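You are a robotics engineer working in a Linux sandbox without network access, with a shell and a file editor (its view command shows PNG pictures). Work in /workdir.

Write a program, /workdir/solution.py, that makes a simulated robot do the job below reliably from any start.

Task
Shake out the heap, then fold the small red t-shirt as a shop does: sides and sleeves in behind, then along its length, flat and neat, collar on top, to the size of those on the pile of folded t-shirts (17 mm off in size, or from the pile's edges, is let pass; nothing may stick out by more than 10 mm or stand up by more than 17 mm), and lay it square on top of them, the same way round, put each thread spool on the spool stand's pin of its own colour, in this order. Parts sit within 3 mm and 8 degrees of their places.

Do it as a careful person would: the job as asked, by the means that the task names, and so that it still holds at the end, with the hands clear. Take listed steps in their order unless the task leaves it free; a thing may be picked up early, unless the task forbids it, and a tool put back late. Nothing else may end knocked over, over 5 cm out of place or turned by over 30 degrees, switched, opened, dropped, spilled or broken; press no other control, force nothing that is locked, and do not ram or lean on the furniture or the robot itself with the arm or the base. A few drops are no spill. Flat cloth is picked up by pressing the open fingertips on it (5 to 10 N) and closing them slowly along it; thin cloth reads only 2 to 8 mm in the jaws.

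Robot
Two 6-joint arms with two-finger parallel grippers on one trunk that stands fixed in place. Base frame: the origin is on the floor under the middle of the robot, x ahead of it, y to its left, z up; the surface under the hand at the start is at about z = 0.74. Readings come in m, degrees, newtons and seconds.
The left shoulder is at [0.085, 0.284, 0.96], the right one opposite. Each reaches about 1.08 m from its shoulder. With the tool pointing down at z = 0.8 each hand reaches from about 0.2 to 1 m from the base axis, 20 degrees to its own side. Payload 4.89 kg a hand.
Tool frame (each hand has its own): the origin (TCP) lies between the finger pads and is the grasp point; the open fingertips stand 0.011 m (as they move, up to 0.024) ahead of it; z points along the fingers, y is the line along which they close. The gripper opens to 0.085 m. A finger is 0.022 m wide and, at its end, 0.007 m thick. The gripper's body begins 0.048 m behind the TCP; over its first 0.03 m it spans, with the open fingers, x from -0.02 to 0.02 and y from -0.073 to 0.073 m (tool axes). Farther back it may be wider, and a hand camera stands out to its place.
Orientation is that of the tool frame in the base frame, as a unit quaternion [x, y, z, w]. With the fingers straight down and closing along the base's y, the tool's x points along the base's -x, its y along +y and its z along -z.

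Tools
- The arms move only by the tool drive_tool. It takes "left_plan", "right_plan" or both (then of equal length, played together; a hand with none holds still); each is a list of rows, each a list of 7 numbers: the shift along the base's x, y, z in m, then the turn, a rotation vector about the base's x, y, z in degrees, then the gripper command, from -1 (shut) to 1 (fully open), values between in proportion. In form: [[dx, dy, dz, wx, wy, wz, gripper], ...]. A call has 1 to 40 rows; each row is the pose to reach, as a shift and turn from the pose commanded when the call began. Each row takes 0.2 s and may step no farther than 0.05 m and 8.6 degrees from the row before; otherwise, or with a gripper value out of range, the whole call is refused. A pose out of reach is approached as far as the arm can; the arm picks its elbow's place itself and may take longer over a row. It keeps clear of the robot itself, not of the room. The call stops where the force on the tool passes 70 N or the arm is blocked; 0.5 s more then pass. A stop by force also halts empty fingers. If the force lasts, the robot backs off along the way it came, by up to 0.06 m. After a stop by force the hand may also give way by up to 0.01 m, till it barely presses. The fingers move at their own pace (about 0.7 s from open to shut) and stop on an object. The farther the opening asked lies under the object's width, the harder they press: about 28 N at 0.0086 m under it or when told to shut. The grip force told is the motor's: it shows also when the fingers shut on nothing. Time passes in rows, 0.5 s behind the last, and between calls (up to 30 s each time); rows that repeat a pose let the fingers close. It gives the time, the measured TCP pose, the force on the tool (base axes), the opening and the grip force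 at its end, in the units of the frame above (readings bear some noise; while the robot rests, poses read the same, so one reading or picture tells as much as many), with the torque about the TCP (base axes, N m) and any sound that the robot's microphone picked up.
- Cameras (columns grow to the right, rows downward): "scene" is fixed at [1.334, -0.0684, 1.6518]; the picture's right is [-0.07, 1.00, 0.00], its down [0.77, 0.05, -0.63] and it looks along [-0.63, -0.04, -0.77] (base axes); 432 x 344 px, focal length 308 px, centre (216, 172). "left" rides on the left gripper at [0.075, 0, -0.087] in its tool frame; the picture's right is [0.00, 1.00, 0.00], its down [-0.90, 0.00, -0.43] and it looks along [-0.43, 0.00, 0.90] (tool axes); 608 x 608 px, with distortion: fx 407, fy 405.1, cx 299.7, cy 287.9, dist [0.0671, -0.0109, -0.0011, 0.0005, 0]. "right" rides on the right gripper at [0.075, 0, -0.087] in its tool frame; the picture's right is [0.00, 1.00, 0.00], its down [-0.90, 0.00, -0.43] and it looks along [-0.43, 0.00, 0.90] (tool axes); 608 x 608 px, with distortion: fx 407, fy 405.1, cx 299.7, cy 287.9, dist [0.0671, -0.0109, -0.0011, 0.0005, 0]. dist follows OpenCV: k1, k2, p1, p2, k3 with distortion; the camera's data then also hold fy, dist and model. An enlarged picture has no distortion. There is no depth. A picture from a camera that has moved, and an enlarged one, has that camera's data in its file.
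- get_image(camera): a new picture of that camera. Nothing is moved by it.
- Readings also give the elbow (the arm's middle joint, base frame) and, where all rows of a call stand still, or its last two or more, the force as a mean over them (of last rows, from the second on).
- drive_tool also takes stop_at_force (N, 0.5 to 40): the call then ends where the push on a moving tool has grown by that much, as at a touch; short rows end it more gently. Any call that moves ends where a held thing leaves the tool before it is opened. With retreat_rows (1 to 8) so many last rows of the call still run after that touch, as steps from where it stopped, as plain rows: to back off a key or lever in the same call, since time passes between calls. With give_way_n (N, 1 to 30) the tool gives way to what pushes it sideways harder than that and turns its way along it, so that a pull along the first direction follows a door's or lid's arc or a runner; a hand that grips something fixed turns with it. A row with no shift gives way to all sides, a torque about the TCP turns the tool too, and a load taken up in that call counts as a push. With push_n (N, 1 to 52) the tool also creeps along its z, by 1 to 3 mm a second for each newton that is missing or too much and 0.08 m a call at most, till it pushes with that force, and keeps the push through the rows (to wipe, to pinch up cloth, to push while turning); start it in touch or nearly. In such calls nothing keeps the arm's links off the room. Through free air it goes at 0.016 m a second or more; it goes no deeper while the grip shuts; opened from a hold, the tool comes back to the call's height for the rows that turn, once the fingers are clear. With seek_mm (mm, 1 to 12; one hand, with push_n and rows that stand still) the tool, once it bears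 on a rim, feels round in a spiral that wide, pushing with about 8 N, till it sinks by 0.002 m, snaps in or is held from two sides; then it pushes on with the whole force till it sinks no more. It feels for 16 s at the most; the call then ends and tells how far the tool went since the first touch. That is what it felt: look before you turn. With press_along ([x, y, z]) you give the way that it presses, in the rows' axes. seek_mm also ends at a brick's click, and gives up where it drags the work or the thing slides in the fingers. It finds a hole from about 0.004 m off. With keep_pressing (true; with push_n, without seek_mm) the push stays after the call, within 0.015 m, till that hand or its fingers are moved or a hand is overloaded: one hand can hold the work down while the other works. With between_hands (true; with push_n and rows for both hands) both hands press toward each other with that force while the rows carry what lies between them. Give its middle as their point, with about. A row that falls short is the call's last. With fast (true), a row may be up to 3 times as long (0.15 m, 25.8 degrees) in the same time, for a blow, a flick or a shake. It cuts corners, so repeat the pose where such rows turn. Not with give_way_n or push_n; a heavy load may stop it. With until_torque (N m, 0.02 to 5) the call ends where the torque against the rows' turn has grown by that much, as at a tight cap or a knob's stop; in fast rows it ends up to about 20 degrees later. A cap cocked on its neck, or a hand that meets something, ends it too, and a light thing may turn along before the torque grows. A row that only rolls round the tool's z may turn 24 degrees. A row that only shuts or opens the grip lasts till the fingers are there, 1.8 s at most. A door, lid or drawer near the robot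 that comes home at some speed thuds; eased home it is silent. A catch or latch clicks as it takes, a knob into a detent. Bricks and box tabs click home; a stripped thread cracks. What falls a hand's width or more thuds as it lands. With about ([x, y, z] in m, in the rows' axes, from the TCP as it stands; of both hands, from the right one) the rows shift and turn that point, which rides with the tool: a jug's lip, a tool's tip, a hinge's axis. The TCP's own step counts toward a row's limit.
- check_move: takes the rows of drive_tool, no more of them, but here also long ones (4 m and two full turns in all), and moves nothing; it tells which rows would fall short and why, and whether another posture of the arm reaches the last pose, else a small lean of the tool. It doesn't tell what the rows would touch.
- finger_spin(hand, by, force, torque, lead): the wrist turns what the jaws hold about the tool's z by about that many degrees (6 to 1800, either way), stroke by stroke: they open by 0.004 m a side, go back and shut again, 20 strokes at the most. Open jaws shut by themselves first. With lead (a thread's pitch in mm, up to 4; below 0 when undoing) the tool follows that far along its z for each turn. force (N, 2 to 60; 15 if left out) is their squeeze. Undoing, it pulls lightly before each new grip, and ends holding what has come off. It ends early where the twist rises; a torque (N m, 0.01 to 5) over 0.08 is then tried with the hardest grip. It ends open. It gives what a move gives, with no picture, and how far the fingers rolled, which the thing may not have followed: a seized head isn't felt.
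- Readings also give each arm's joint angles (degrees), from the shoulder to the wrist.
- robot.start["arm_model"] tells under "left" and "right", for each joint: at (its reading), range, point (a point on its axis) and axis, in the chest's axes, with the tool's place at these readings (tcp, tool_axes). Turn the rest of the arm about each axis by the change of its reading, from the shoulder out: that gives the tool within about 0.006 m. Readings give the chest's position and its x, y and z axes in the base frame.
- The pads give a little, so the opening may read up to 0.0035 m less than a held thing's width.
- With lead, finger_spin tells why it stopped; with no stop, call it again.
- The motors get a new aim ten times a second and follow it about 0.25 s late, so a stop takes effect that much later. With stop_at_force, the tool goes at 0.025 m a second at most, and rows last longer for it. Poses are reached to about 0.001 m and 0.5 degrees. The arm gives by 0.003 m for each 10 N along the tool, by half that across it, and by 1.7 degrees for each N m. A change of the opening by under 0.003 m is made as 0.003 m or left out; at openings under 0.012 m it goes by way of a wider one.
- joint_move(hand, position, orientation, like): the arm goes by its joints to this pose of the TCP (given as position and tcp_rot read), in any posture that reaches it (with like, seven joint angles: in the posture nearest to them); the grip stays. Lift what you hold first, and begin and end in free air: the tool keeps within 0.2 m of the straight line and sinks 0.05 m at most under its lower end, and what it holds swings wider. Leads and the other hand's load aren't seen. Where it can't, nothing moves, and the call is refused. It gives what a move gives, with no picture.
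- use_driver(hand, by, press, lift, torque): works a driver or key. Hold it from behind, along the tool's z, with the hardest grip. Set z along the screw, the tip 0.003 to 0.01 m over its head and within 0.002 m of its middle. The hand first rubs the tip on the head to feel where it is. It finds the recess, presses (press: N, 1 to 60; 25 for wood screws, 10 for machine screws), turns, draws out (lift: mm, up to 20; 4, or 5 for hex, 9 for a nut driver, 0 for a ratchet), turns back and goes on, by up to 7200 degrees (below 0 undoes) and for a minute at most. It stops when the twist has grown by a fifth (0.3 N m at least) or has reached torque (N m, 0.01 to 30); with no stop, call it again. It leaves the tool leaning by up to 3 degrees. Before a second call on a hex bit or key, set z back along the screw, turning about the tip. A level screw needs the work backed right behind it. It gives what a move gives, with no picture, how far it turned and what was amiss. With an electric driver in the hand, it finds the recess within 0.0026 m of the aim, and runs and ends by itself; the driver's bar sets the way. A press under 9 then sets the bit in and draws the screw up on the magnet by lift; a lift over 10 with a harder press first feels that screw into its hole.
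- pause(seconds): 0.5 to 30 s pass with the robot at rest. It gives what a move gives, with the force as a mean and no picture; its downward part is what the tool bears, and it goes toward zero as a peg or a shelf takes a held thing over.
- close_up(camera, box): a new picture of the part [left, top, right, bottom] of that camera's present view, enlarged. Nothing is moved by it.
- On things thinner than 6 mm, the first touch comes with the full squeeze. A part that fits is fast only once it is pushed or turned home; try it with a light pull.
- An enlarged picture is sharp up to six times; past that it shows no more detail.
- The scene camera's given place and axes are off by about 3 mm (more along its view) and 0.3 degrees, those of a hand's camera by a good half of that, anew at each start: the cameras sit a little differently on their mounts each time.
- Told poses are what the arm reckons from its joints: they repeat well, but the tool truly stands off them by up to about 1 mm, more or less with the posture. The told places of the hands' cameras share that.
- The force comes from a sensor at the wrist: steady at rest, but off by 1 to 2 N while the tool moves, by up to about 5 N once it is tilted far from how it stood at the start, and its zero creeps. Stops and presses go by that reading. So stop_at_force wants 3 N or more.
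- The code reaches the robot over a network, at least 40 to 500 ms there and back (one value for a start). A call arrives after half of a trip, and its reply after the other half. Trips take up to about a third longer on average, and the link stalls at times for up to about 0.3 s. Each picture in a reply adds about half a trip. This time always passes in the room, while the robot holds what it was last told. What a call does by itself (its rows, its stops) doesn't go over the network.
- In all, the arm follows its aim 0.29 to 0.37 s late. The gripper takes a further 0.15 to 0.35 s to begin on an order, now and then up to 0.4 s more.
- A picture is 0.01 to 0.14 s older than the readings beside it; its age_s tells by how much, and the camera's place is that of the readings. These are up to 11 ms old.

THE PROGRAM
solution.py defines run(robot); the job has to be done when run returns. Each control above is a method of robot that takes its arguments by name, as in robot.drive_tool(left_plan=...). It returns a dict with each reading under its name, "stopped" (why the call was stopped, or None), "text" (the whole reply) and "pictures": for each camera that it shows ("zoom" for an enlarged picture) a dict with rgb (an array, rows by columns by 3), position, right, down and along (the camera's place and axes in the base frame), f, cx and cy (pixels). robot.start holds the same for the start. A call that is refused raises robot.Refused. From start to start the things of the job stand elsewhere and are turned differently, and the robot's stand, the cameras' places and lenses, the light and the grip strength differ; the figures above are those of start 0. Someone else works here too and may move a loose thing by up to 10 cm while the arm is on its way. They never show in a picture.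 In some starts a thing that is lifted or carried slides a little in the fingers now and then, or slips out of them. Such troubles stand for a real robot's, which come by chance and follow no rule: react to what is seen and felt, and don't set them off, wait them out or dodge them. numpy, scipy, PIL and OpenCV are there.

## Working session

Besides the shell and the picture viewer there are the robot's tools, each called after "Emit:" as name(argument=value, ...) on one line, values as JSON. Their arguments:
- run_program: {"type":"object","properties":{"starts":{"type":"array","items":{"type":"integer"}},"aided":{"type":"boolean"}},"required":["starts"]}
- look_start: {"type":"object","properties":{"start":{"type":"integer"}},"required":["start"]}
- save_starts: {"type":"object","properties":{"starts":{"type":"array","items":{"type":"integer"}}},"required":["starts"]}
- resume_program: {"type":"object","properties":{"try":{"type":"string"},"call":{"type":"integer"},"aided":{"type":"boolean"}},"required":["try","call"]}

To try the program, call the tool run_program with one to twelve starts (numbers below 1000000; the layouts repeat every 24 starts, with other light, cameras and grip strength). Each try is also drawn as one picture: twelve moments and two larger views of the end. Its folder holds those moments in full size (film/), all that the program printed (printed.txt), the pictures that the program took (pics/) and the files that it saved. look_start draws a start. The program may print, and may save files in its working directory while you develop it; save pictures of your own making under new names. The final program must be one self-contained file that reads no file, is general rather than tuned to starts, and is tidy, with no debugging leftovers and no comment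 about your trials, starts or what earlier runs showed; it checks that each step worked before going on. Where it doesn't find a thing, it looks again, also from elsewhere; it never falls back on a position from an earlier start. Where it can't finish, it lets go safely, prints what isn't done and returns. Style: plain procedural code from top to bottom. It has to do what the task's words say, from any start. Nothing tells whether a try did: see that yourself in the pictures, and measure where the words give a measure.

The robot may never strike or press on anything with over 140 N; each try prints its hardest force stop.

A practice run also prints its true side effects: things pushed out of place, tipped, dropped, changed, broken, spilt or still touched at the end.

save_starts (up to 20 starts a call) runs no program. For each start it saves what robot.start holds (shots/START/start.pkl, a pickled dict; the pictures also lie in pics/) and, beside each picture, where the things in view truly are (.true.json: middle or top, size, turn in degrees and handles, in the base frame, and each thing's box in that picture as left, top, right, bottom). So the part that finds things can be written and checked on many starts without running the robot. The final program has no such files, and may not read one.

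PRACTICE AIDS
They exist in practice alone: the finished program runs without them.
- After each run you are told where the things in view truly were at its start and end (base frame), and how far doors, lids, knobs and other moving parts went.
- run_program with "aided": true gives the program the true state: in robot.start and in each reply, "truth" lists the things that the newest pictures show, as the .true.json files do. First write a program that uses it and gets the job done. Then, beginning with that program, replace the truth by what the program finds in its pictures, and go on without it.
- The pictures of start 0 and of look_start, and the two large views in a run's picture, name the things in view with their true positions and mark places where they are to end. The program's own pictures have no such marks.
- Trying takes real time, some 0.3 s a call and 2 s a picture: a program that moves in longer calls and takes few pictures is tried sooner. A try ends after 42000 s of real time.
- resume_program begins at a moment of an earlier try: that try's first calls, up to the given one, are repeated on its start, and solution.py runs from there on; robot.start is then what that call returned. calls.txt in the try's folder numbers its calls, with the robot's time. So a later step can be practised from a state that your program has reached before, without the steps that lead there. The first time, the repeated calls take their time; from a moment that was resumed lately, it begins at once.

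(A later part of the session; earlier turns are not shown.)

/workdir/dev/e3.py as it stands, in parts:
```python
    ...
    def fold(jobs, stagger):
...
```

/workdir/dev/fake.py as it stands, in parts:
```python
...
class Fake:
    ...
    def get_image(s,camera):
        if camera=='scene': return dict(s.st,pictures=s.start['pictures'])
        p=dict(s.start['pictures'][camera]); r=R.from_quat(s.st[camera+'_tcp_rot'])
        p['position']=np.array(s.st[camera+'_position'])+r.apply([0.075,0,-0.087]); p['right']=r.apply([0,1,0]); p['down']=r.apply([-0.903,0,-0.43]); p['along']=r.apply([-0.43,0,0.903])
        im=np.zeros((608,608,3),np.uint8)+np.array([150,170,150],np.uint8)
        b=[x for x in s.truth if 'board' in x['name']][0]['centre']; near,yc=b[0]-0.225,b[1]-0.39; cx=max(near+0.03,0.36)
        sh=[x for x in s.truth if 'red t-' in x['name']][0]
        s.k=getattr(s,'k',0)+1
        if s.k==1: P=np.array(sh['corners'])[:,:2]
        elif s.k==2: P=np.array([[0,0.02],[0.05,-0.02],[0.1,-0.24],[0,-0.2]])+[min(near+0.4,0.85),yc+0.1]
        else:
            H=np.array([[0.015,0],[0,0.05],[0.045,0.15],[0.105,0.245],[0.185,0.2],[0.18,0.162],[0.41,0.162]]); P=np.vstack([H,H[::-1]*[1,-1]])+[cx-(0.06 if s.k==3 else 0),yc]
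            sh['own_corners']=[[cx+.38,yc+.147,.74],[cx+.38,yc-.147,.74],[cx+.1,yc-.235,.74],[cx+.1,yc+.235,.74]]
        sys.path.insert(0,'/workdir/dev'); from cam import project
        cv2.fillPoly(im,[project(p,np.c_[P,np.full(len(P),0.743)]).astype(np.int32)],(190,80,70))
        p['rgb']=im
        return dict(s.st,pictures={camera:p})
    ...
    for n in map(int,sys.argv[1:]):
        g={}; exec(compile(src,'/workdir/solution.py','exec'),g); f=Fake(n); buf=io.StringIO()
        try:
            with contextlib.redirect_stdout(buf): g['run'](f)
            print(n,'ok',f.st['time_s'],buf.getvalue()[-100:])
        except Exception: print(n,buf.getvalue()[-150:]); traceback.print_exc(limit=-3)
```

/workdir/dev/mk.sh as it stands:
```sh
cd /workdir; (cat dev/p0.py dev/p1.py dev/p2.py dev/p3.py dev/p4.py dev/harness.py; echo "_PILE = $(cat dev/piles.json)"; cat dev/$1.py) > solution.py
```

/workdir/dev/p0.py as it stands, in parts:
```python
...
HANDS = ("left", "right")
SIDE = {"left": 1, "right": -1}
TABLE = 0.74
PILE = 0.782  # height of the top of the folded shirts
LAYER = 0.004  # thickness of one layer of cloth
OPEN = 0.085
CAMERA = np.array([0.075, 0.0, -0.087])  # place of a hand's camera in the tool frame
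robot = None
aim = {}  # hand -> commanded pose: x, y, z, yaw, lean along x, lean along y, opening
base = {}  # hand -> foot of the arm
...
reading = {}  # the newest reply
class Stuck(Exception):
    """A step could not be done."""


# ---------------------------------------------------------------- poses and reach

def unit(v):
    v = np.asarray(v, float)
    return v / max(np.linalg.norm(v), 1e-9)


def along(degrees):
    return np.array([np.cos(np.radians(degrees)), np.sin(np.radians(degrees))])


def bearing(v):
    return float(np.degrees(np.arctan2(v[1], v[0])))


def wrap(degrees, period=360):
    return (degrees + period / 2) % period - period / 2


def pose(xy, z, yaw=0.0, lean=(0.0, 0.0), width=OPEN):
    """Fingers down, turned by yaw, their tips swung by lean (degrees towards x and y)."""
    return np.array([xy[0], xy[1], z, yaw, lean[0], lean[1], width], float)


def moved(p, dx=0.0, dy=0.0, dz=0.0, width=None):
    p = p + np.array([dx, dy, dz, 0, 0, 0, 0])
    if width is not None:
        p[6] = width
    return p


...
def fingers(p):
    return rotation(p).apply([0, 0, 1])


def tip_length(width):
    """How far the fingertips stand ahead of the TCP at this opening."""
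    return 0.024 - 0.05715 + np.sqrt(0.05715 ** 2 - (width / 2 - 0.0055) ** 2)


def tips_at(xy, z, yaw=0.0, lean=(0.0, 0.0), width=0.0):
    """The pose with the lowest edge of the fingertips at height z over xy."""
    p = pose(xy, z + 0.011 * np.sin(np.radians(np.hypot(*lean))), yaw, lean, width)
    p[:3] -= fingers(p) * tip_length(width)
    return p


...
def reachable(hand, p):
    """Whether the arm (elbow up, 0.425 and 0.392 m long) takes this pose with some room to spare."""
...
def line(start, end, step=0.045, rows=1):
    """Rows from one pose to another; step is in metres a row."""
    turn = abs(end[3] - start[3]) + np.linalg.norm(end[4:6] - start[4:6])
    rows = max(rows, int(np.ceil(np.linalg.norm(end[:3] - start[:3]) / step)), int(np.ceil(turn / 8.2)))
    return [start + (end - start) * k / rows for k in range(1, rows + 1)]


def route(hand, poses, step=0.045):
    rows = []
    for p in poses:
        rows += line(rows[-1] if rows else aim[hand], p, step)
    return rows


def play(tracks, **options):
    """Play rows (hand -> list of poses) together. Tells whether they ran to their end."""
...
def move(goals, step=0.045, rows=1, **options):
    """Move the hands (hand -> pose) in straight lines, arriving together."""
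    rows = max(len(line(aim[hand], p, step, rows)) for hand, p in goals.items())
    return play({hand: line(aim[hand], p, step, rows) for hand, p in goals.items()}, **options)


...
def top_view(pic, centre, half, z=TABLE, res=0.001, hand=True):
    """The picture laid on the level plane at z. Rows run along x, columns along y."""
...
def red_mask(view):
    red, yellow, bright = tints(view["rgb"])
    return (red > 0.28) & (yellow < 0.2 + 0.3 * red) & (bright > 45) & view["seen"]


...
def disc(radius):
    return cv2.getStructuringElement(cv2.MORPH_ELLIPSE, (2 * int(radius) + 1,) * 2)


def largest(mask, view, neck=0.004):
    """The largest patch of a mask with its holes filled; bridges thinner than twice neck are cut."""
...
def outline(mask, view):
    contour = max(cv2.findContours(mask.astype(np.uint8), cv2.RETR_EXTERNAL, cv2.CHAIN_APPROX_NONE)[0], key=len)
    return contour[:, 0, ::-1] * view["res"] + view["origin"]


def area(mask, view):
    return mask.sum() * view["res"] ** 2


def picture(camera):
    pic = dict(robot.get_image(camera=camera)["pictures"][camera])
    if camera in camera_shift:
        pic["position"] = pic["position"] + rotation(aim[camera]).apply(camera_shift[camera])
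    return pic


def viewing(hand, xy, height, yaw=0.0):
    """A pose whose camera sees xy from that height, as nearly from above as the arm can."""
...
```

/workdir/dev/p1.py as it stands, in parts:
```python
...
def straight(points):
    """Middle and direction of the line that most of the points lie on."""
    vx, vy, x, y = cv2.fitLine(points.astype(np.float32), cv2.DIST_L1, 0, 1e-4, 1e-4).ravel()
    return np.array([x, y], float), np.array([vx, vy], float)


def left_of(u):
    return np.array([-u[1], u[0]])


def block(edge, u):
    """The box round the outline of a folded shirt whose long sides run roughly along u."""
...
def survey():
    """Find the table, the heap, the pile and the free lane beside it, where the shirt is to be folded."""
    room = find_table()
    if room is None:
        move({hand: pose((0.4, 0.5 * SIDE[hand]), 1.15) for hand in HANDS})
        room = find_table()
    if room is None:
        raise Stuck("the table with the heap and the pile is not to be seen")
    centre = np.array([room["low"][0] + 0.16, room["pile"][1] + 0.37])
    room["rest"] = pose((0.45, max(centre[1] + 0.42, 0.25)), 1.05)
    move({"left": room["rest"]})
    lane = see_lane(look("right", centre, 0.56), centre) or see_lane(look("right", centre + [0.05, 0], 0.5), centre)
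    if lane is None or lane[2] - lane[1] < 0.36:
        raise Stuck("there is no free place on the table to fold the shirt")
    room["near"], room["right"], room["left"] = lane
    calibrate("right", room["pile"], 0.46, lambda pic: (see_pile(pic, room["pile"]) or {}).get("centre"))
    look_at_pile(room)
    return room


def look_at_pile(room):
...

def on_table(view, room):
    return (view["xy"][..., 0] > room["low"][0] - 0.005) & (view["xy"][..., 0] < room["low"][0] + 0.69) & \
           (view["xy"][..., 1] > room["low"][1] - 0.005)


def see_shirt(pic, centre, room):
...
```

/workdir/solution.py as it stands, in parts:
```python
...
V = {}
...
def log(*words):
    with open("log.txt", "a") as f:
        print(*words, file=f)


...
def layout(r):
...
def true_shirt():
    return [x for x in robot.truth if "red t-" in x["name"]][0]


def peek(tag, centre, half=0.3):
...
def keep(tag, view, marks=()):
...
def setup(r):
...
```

```bash
cd /workdir; cp dev/p1.py dev/old_p1.py; cp dev/p2.py dev/old_p2.py; python3 - <<'E'
s=open('dev/p1.py').read()
s=s[:s.index('def on_table')]
s=s.replace('''    room["near"], room["right"], room["left"] = lane
''','''    room["near"], room["right"], room["left"] = lane
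    room["collar"] = np.array([max(room["near"] + 0.025, 0.345), min((lane[1] + lane[2]) / 2, lane[2] - 0.25)])
''')
s+='''def see_shirt(pic, centre, room, z):
    """The red shirt's patch and outline on the level plane at z, or None."""
    view = top_view(pic, centre, 0.36, z)
    x, y = view["xy"][..., 0], view["xy"][..., 1]
    inside = (x > room["near"] - 0.002) & (x < room["near"] + 0.69) & (y > room["low"][1] - 0.02)
    red = red_mask(view)
    mask = largest(red & inside, view, 0.002)
    if area(mask, view) < 0.008:
        return None
    view.update(mask=mask, edge=outline(mask, view), points=view["xy"][mask], area=area(mask, view))
    view["whole"] = not (cv2.dilate(mask.astype(np.uint8), disc(4)).astype(bool) & ~view["seen"]).any()
    view["print"] = area(mask & ~red, view)  # how much of the front's print shows
    return view


def look_at_shirt(room, centre, height=0.56, z=TABLE + 0.003):
    """The shirt from above; where it isn't seen whole, from a better place."""
    shirt, centre = None, np.asarray(centre, float)
    for elsewhere in (room["collar"] + [0.25, 0], room["heap"], room["pile"], centre):
        move({"left": room["rest"], "right": viewing("right", centre, height)})
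        seen = see_shirt(picture("right"), centre, room, z)
        if seen and (seen["whole"] or shirt):
            return seen
        shirt = seen or shirt
        centre = (seen["edge"].min(0) + seen["edge"].max(0)) / 2 - [0.03, 0] if seen else elsewhere
        height = 0.56
    if shirt is None:
        raise Stuck("the red shirt is not to be seen")
    return shirt


def farthest_tips(shirt):
    """Grip points at the two tips of the outline that lie farthest apart, the left one first."""
    hull = cv2.convexHull(shirt["edge"].astype(np.float32))[:, 0].astype(float)
    gaps = np.linalg.norm(hull[:, None] - hull[None], axis=-1)
    spots = []
    for tip in hull[list(np.unravel_index(gaps.argmax(), gaps.shape))]:
        near = shirt["points"][np.linalg.norm(shirt["points"] - tip, axis=1) < 0.04]
        spots.append(tip + 0.014 * unit(near.mean(0) - tip))
    return sorted(spots, key=lambda spot: -spot[1])


def measure(shirt):
    """Axes (u towards the hem, v to the left) and landmarks of a shirt that lies with its collar nearest."""
    edge, u = shirt["edge"], np.array([1.0, 0.0])
    for _ in range(3):
        a, b = edge @ u, edge @ left_of(u)
        body = (a > a.max() - 0.45 * np.ptp(a)) & (a < a.max() - 0.12 * np.ptp(a))
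        sides = {hand: straight(edge[body & (SIDE[hand] * (b - b[body].mean()) > 0)]) for hand in HANDS}
        u = unit(sum(way * np.sign(way @ u) for _, way in sides.values()))
    v, a = left_of(u), edge @ u
    middle = (sides["left"][0] + sides["right"][0]) / 2
    upper = edge[a < a.min() + 0.5 * np.ptp(a)]
    hem = {hand: edge[(edge @ (u + SIDE[hand] * v)).argmax()] for hand in HANDS}
    end = edge[(a > a.max() - 0.05) & (edge @ v < hem["left"] @ v - 0.02) & (edge @ v > hem["right"] @ v + 0.02)]
    hem_middle, across = straight(end) if len(end) > 40 else (hem["left"], v)
    return {"u": u, "v": v, "across": across * np.sign(across @ v), "collar": middle + u * (a.min() - middle @ u),
            "length": np.ptp(a), "width": (sides["left"][0] - sides["right"][0]) @ v, "hem": hem,
            "cuff": {hand: upper[(upper @ (SIDE[hand] * v - 0.2 * u)).argmax()] for hand in HANDS}}


def side_point(shirt, shape, side, distance):
    """The point of the left (1) or right (-1) edge at this distance from the collar."""
    edge = shirt["edge"][np.abs((shirt["edge"] - shape["collar"]) @ shape["u"] - distance) < 0.004]
    return edge[(side * edge @ shape["v"]).argmax()]
'''
s=s.replace("    hem_middle, across = straight(end) if len(end) > 40 else (hem[\"left\"], v)\n","    across = straight(end)[1] if len(end) > 40 else v\n")
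open('dev/p1.py','w').write(s)
E
cat > dev/p2.py <<'E'


# ---------------------------------------------------------------- handling cloth

def reaching(hand, xy, z, yaw, width):
    """Tips at xy, z with this yaw or near it, leaning about the closing line as far as the reach takes."""
    for turn in sorted(range(-90, 91, 10), key=abs):
        for lean in sorted(range(-32, 51, 2), key=abs):
            p = tips_at(xy, z, yaw + turn, -lean * along(yaw + turn), width)
            if reachable(hand, p) and reachable(hand, moved(p, dz=0.05)):
                return p
    raise Stuck("the shirt lies out of the %s hand's reach" % hand)


def in_reach(hand, xy, z, yaw, lean=(0.0, 0.0), width=0.0):
    """Tips at xy, z, swung outward or inward as far as the reach takes."""
    outward = unit(np.asarray(xy) - base[hand][:2])
    for extra in sorted(range(-50, 90), key=abs):
        p = tips_at(xy, z, yaw, np.asarray(lean) + extra * outward, width)
        if reachable(hand, p):
            return p
    return tips_at(xy, z, yaw, lean, width)


def tips(hand):
    return aim[hand][:3] + fingers(aim[hand]) * tip_length(aim[hand][6])


def together(paths, longest=0.048, **options):
    """Play paths (hand -> equally many poses) so that the hands pass their poses at the same time."""
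    tracks = {hand: [] for hand in paths}
    for poses in zip(*paths.values()):
        starts = [tracks[hand][-1] if tracks[hand] else aim[hand] for hand in paths]
        rows = max(len(line(a, b, longest)) for a, b in zip(starts, poses))
        for hand, a, b in zip(paths, starts, poses):
            tracks[hand] += line(a, b, longest, rows)
    return play(tracks, **options)


def has_cloth(hand):
    return 0.001 < reading[hand + "_width"] < 0.02


def pinch(spots, middle, rise=0.08):
    """Press the open fingertips on the cloth (hand -> pose) and shut them. A miss is tried nearer its middle."""
    move({hand: moved(p, dz=rise) for hand, p in spots.items()})
    for _ in range(3):
        play({hand: route(hand, [moved(p, dz=0.03), moved(p, dz=0.012)]) + [moved(p, dz=0.004), p] for hand, p in spots.items()})
        tracks = {}
        for hand, p in spots.items():
            shut = moved(p, width=0.0)
            shut[:3] -= fingers(p) * (tip_length(0.0) - tip_length(p[6]) + 0.001)
            tracks[hand] = line(aim[hand], shut, rows=2)
        play(tracks)
        log("held", {h: (reading[h + "_width"], reading[h + "_contact_force"][2]) for h in spots})
        spots = {hand: moved(p, *0.005 * unit(middle - p[:2]), -0.0007) for hand, p in spots.items() if not has_cloth(hand)}
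        if not spots:
            return
    raise Spoiled("the fingers did not get hold of the shirt")


def carry(paths, longest=0.048, **options):
    """Move the hands that hold the shirt, and see that they still do."""
    if not together(paths, longest, **options):
        log("SHORT")
    if not all(has_cloth(hand) for hand in paths):
        raise Spoiled("the shirt slipped out of the fingers")


def let_go(hands):
    together({hand: [aim[hand], moved(aim[hand], width=0.03), moved(aim[hand], dz=0.1, width=0.03)] for hand in hands})


def wipe_off(way, reach=0.03):
    """Open both hands a little and draw them off along way, over the edge that they held."""
    paths = {}
    for hand in HANDS:
        p, off, z = aim[hand], tips(hand)[:2] + reach * np.asarray(way), tips(hand)[2]
        paths[hand] = [moved(p, width=0.016), in_reach(hand, off, z - 0.002, p[3], p[4:6] * 0.8, 0.016),
                       in_reach(hand, off, z + 0.06, p[3], p[4:6] * 0.6, 0.016)]
    together(paths)


def abreast(y, stations):
    """Paths of both hands side by side, closing along x. A station is x, height, gap and lean."""
    return {hand: [in_reach(hand, (x, y + SIDE[hand] * gap / 2), TABLE + height, -90 * SIDE[hand], (lean, 0))
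                   for x, height, gap, lean in stations] for hand in HANDS}


def turning(hand, grip, start, end, height, t, lean):
    """The pose at share t of a fold that carries the cloth from start over to end."""
    slack = 1 - 0.13 * np.sin(np.pi * t) ** 0.5 * (1 + 0.4 * np.sin(2 * np.pi * t) ** 2)
    xy = (start + end) / 2 + (start - end) / 2 * np.cos(np.pi * t) * slack
    z = TABLE + 0.003 + np.linalg.norm(end - start) / 2 * np.sin(np.pi * t) * slack + height * t
    return in_reach(hand, xy, z, grip[3], grip[4:6] * (1 - t) + lean)


# ---------------------------------------------------------------- shaking the shirt out

def drag_out(room):
    """Draw the heap into the lane by one of its tips, so that both hands reach it."""
    shirt = look_at_shirt(room, room["heap"], 0.40)
    tip = farthest_tips(shirt)[0]
    yaw = bearing(tip - base["right"][:2])
    pinch({"right": reaching("right", tip, TABLE + 0.002, yaw, 0.035)}, shirt["points"].mean(0), 0.14)
    goal = np.array([min(room["near"] + 0.40, 0.85), room["collar"][1] + 0.10])
    carry({"right": [moved(aim["right"], dz=0.015), in_reach("right", tip + [-0.02, 0.18], TABLE + 0.02, yaw),
                     in_reach("right", goal, TABLE + 0.01, yaw)]})
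    let_go(["right"])
    return look_at_shirt(room, goal + [0.04, -0.11], 0.40)


def shake_out(room, shirt):
    """Lift the shirt by its two far tips, shake it and lay it down with the hem away from the robot."""
    x, y = room["collar"]
    left, right = farthest_tips(shirt)
    keep("1dragged", shirt, [left, right])
    pinch({"left": reaching("left", left, TABLE + 0.002, bearing(right - left), 0.035),
           "right": reaching("right", right, TABLE + 0.002, bearing(left - right), 0.035)}, shirt["points"].mean(0), 0.14)
    over = min(x + 0.3, 0.8)
    carry({hand: [moved(aim[hand], dz=0.04)] + path for hand, path in abreast(y, [(over, 0.35, 0.36, 0)]).items()})
    carry(abreast(y, [(over, 0.35, 0.47, 0)]), 0.01, stop_at_force=3.5)
    gap = tips("left")[1] - tips("right")[1] - 0.012
    beats = [(0.04, 0.04), (-0.04, -0.02)] * 2 + [(0.0, 0.0)]
    carry(abreast(y, [(over + dx, 0.35 + dz, gap, 0) for dx, dz in beats]), 0.14, fast=True)
    narrow = min(gap, 2 * (room["left"] - y) - 0.07, 2 * (y - room["right"]) - 0.02)
    carry(abreast(y, [(x + 0.35, 0.31, gap, 0), (x + 0.31, 0.285, gap, 0)] +
                  [(x + 0.26 - 0.23 * t, 0.26 - 0.25 * t, gap if t < 0.6 else narrow, 0) for t in np.linspace(0, 1, 6)]))
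    let_go(HANDS)
    return look_at_shirt(room, (x + 0.17, y), 0.5)


def lay_flat(room, shirt):
    """Lift the shirt by the corners of its hem and draw it down flat, the collar nearest."""
    x, y = room["collar"]
    far = shirt["edge"][shirt["edge"][:, 0] > shirt["edge"][:, 0].max() - 0.1]
    corners = {hand: far[(far @ [1, SIDE[hand]]).argmax()] for hand in HANDS}
    v = unit(corners["left"] - corners["right"])
    spots = {hand: corners[hand] - 0.022 * SIDE[hand] * v + 0.01 * left_of(v) for hand in HANDS}
    keep("3laid", shirt, list(spots.values()))
    log("hem width", np.linalg.norm(corners["left"] - corners["right"]), "area", shirt["area"], "print", shirt["print"])
    pinch({hand: reaching(hand, spots[hand], TABLE + 0.001, bearing(-SIDE[hand] * v), 0.03) for hand in HANDS},
          shirt["points"].mean(0), 0.1)
    gap = np.linalg.norm(spots["left"] - spots["right"]) + 0.003
    start, height = (room["near"] - 0.06, 0.27) if room["near"] > 0.37 else (0.24, 0.385)  # past the table's edge if it can
    carry(abreast(y, [(x + 0.2, 0.2, gap, 0), (x + 0.05, 0.43, gap, 0), (start, 0.43, gap, 0), (start, height, gap, 0)]))
    end = x + 0.407
    carry(abreast(y, [(start + (end - start) * min(1, 1.1 * t - 0.1 * t ** 4), 0.012 + (height - 0.012) * (1 - t) * (1 + 0.35 * t), gap, -30 * t)
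                      for t in np.linspace(0, 1, 7)[1:]]), 0.14, fast=True)
    wipe_off((1, 0))
    return look_at_shirt(room, (x + 0.18, y))


def free_sleeves(room, shirt):
    """Lift the shoulders till the sleeves hang free, and lay them down again."""
    shape = measure(shirt)
    u, v, edge = shape["u"], shape["v"], shirt["edge"] - shape["collar"]
    spots = {}
    for hand in HANDS:
        shoulder = edge[np.abs(edge @ v - 0.16 * SIDE[hand]) < 0.004]
        spots[hand] = shape["collar"] + shoulder[(shoulder @ u).argmin()] + 0.009 * u
    grips = {hand: reaching(hand, spots[hand], TABLE + 0.001, bearing(u) - 90 * SIDE[hand], 0.03) for hand in HANDS}
    pinch(grips, shirt["points"].mean(0), 0.1)
    up = [(0.04, 0.06, 0), (0.12, 0.15, 0), (0.21, 0.2, 0), (0.19, 0.17, 0)]
    down = [(0.15, 0.135, 0), (0.11, 0.095, 4), (0.07, 0.06, 18), (0.03, 0.03, 32), (-0.008, 0.012, 36)]
    carry({hand: [in_reach(hand, spots[hand] + ahead * u + 0.003 * SIDE[hand] * v, TABLE + height, grips[hand][3], lean * u)
                  for ahead, height, lean in up + down] for hand in HANDS})
    wipe_off(-u)
    return look_at_shirt(room, shape["collar"] + 0.18 * u)


# ---------------------------------------------------------------- folding

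def fold_side(room, shirt, own, width):
    """Fold one side in, the own hand at the hem and the other at the sleeve."""
    side, other = SIDE[own], HANDS[own == "left"]
    shape = measure(shirt)
    u, v, across = shape["u"], shape["v"], shape["across"]
    log("shape", own, np.round([shape["length"], shape["width"], bearing(u), bearing(across) - 90, shirt["area"], shirt["print"]], 4), "collar", np.round(shape["collar"] - room["collar"], 3), "cuff", {h: np.round([(c - shape["collar"]) @ u, (c - shape["collar"]) @ v], 3).tolist() for h, c in shape["cuff"].items()})
    crease = shape["collar"] + (width / 2 + 0.004) * v
    if own == "right":
        crease, u = straight(np.array([side_point(shirt, shape, 1, a) for a in np.linspace(0.05, shape["length"] - 0.05, 30)]))
        u = u * np.sign(u[0])
        v = left_of(u)
        crease = crease - (width + 0.008) * v
    across = along(bearing(v) + np.clip(bearing(across) - bearing(v), -7, 7))
    starts = {other: shape["cuff"][own] + 0.005 * u - side * 0.014 * v, own: shape["hem"][own] - 0.018 * u - side * 0.008 * v}
    ends = {hand: p - 2 * ((p - crease) @ v) / (across @ v) * across for hand, p in starts.items()}
    ends[own] = ends[own] - V.get("short", 0.0) * u
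    keep("7spots%d" % side, shirt, [*starts.values(), *ends.values()])
    grips = {hand: reaching(hand, p, TABLE + 0.001, bearing(u), 0.028) for hand, p in starts.items()}
    height = {other: 0.013 if own == "left" else 0.02, own: 0.013}
    at = lambda hand, t, lean: turning(hand, grips[hand], starts[hand], ends[hand], height[hand], t, side * lean * v)
    middle = shirt["points"].mean(0)
    move({other: moved(grips[other], dz=0.08), own: pose(starts[own] + side * 0.16 * v - 0.08 * u, 1.0)})
    pinch({other: grips[other]}, middle)
    carry({other: [at(other, 0.05, 5), in_reach(other, starts[other] - side * 0.05 * v, TABLE + 0.05, grips[other][3], side * 32 * v)]})
    pinch({own: grips[own]}, middle, 0.06)
    shares = np.linspace(0, 1, 10)[1:]
    paths = {own: [at(own, t, 38 * t) for t in shares], other: [at(other, max(t, 0.2), 32 + 6 * t) for t in shares]}
    paths[other][0] = (aim[other] + paths[other][1]) / 2
    carry(paths)
    wipe_off(-side * v)
    move({hand: in_reach(hand, tips(hand)[:2] + (hand == own) * side * 0.2 * v, 0.92, aim[hand][3]) for hand in HANDS})
    return look_at_shirt(room, crease + (shape["collar"] + 0.18 * u - crease) @ u * u - side * (0.16 if own == "left" else 0.09) * v)


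def draw_left(room, shirt):
    """Draw the shirt to the left by its folded edge: it comes square, and its right sleeve pulls out."""
    shape = measure(shirt)
    u, v = shape["u"], shape["v"]
    spots = {"left": side_point(shirt, shape, 1, 0.34) - 0.008 * v, "right": side_point(shirt, shape, 1, 0.08) - 0.008 * v}
    y = min(room["left"] - 0.05, (spots["left"][1] + spots["right"][1]) / 2 + 0.12)
    log("shift", y - spots["left"][1], y - spots["right"][1])
    keep("8one", shirt, list(spots.values()))
    grips = {hand: reaching(hand, p, TABLE + 0.002, bearing(u), 0.03) for hand, p in spots.items()}
    pinch(grips, shirt["points"].mean(0))
    carry({hand: [moved(aim[hand], dz=0.01), in_reach(hand, (spots[hand][0], y), TABLE + 0.012, grips[hand][3] - bearing(u), (0, -12))]
           for hand in HANDS})
    wipe_off((0, 1), 0.02)
    return look_at_shirt(room, (shape["collar"][0] + 0.18, y - 0.15))


def fold_length(room, strip, length):
    """Fold the hem up towards the collar."""
    shape = measure(strip)
    u, v, collar = shape["u"], shape["v"], shape["collar"]
    log("strip", np.round([shape["length"], shape["width"], bearing(u), bearing(shape["across"]) - 90, strip["area"], strip["print"]], 4))
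    starts = {hand: shape["hem"][hand] - SIDE[hand] * 0.024 * v - V["deep"] * u for hand in HANDS}
    ends = {hand: p - (2 * ((p - collar) @ u - length) + 0.008) * u for hand, p in starts.items()}
    keep("Astrip", strip, [*starts.values(), *ends.values()])
    grips = {}
    for hand in HANDS:
        grips[hand] = reaching(hand, starts[hand], TABLE + 0.0015, bearing(u) - 90 * SIDE[hand], V["open"])
        if np.hypot(*grips[hand][4:6]) < 12:  # the wrists lean apart
            grips[hand] = tips_at(starts[hand], TABLE + 0.0005, grips[hand][3], -SIDE[hand] * 12 * v, V["open"])
    pinch(grips, strip["points"].mean(0))
    carry({hand: [turning(hand, grips[hand], starts[hand], ends[hand], 0.026, t, t * (35 * u - SIDE[hand] * 14 * v))
                  for t in np.linspace(0, 1, 12)[1:]] for hand in HANDS})
    wipe_off(-u)
    return look_at_shirt(room, collar + (length / 2 + 0.01) * u, 0.42, TABLE + 0.012), u


# ---------------------------------------------------------------- laying it on the pile

def take_by_fold(packet, box, floor):
    """Pinch the middle of the folded end; the box's u points to the collar."""
    u, v = box["u"], box["v"]
    a, b = (packet["points"] - box["centre"]) @ u, (packet["points"] - box["centre"]) @ v
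    spot = box["centre"] + (np.percentile(a[np.abs(b) < 0.02], 0.5) + 0.016) * u + b.mean() * v
    yaw = wrap(bearing(u), 180) - 90
    grip = in_reach("right", spot, floor + 0.006, yaw, 22 * u, 0.055)
    grip[2] += 0.0275 * np.sin(np.radians(abs(grip[4:6] @ u))) - 0.003 - 0.011 * np.sin(np.radians(np.hypot(*grip[4:6])))
    pinch({"right": grip}, box["centre"])
    carry({"right": [in_reach("right", spot + 0.05 * u, floor + 0.12, yaw, 15 * u), in_reach("right", spot + 0.12 * u, PILE + 0.27, yaw)]})


def lay_on_pile(pile, offset=(0.0, 0.0), turn=0.0):
    """Lower the hanging shirt, its collar first, drawing it along the pile."""
    u = along(bearing(pile["u"]) + turn)
    end, yaw = pile["centre"] + offset - 0.096 * u, wrap(bearing(u), 180) - 90
    way = [(0.27, 0.27, 0)] * 3 + [(0.27, 0.215, 6), (0.22, 0.195, 12), (0.17, 0.16, 18), (0.125, 0.12, 23), (0.08, 0.075, 29),
                                   (0.04, 0.04, 35), (0.015, 0.022, 35), (0, 0.016, 35)]
    path = [in_reach("right", end + ahead * u, PILE + height, yaw, lean * u) for ahead, height, lean in way]
    carry({"right": path[:3]})
    peek("Ehang", (*tips("right")[:2], 0.92), 0.2)
    carry({"right": path[3:]})
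    p = aim["right"]
    together({"right": [moved(p, width=0.03), moved(p, *-0.035 * u, 0.006, 0.03), moved(p, *-0.05 * u, 0.08, 0.03)]})


def pat(box, floor, height):
    """Press the folded shirt flat with the open fingertips, from the collar to the fold."""
    path = []
    for ahead in (0.08, 0.04, 0.0, -0.04, -0.085):
        down = in_reach("right", box["centre"] + ahead * box["u"], floor + height, wrap(bearing(box["u"]), 180), width=OPEN)
        path += [moved(down, dz=0.04), down, down, moved(down, dz=0.04)]
    together({"right": [moved(path[0], dz=0.03)]})
    together({"right": path})
E
python3 - <<'E'
s=open('/workdir/dev/p0.py').read()
s=s.replace('''    """A step could not be done."""
''','''    """A step could not be done."""


class Spoiled(Stuck):
    """The shirt did not come to lie as it should."""
''').replace("LAYER = 0.004  # thickness of one layer of cloth\n","")
open('/workdir/dev/p0.py','w').write(s)
E
cat > dev/e9.py <<'E'
def report(tag, room):
    pile = room["stack"]
    s = look_at_shirt(room, room["pile"], 0.44, PILE + 0.012)
    box = block(s["edge"], pile["u"])
    d = box["centre"] - pile["centre"]
    t = true_shirt()
    log("RESULT", tag, "off", np.round([d @ pile["u"] * 1000, d @ pile["v"] * 1000, wrap(bearing(box["u"]) - bearing(pile["u"]))], 1), "size", np.round([box["length"] * 1000, box["width"] * 1000]), "top", round((t["top_z"] - PILE) * 1000), "print", round(s["print"], 4))
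    v = top_view(s["pic"], pile["centre"], 0.17, PILE + 0.012, 0.0008)
    R = pile["centre"] + np.array([[a * pile["length"] / 2, b * pile["width"] / 2] for a, b in ((1, 1), (1, -1), (-1, -1), (-1, 1))]) @ np.array([pile["u"], pile["v"]])
    v["rgb"] = v["rgb"].copy()
    cv2.polylines(v["rgb"], [((R - v["origin"]) / v["res"])[:, ::-1].astype(np.int32)], True, (0, 0, 255))
    keep(tag, v)
    return s, box


def run(r):
    setup(r)
    L = layout(r)
    k = [0, 1, 2, 3, 4, 5, 7, 8, 9, 10, 13, 20].index(L)
    V.update(deep=[0.013, 0.017][k % 2], open=[0.04, 0.045][k % 2], short=[0.0, 0.008][k // 2 % 2], pat=[0.012, 0.016, 0.008][k % 3], fix=["relay", "slide"][k // 6])
    log("layout", L, V)
    room = survey()
    log("room", room)
    shirt = lay_flat(room, shake_out(room, drag_out(room)))
    keep("4flat", shirt)
    shape = measure(shirt)
    if (shape["cuff"]["left"] - shape["collar"]) @ shape["v"] < 0.222:
        log("FREE SLEEVES")
        shirt = free_sleeves(room, shirt)
    pile = room["stack"]
    shirt = fold_side(room, shirt, "left", pile["width"])
    shirt = draw_left(room, shirt)
    strip = fold_side(room, shirt, "right", pile["width"])
    look_at_pile(room)
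    pile = room["stack"]
    packet, u = fold_length(room, strip, pile["length"])
    box = block(packet["edge"], -u)
    keep("Cpacket", packet)
    log("packet", np.round([box["length"], box["width"], wrap(bearing(box["u"]) - bearing(-u)), packet["area"], packet["print"], true_shirt()["top_z"] - TABLE], 4))
    take_by_fold(packet, box, TABLE)
    lay_on_pile(pile)
    s, box = report("Glaid", room)
    pat(box, PILE, V["pat"])
    s, box = report("Hpatted", room)
    peek("Iend", (*pile["centre"], 0.79), 0.2)
    if V["fix"] == "relay":
        take_by_fold(s, box, PILE)
        lay_on_pile(pile)
    else:
        p = in_reach("right", box["centre"], PILE + 0.012, bearing(box["u"]) - 90, width=OPEN)
        move({"right": moved(p, dz=0.06)})
        move({"right": p})
        q = moved(p, *(0.008 * pile["u"] + 0.008 * pile["v"]))
        q[3] += 4
        move({"right": q}, rows=4)
        move({"right": moved(q, dz=0.06)})
    report("Jfixed", room)
E
sh dev/mk.sh e9; sed -i 's/np.array(\[150,170,150\],np.uint8)/np.array([150,170,150],np.uint8)/' dev/fake.py; python3 - <<'E'
s=open('/workdir/dev/fake.py').read()
# survey support: replay saved survey pictures is not possible, so stub the survey
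s=s.replace("g={}; exec(compile(src,'/workdir/solution.py','exec'),g); f=Fake(n); buf=io.StringIO()","""g={}; exec(compile(src,'/workdir/solution.py','exec'),g); f=Fake(n); buf=io.StringIO()
        def stub(g=g,f=f,n=n):
            b=[x for x in f.truth if 'board' in x['name']][0]['centre']; lo,hi=g['_COR'][n]; px,py,pa=g['_PILE'][str(n)]
            room=g['find_table'](); room.update(near=b[0]-0.225,right=lo,left=hi,rest=g['pose']((0.45,0.4),1.05),pile=np.array([px,py]),collar=np.array([max(b[0]-0.2,0.345),min((lo+hi)/2,hi-0.25)]))
            room['stack']=dict(centre=room['pile'],u=g['along'](pa),v=g['along'](pa+90),length=0.218,width=0.18); return room
        g['survey']=stub; g['look_at_pile']=lambda room:None""")
open('/workdir/dev/fake.py','w').write(s)
E
python3 dev/fake.py 0 3 20 2>&1 | tail -30
```

```text
Traceback (most recent call last):
  File "/workdir/solution.py", line 1199, in run
    strip = fold_side(room, shirt, "right", pile["width"])
  File "/workdir/solution.py", line 637, in fold_side
    grips = {hand: reaching(hand, p, TABLE + 0.001, bearing(u), 0.028) for hand, p in starts.items()}
                   ~~~~~~~~^^^^^^^^^^^^^^^^^^^^^^^^^^^^^^^^^^^^^^^^^^^
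  File "/workdir/solution.py", line 458, in reaching
    raise Stuck("the shirt lies out of the %s hand's reach" % hand)
Stuck: the shirt lies out of the left hand's reach
0 ok 189.0 
3 ok 186.8 
20 
```

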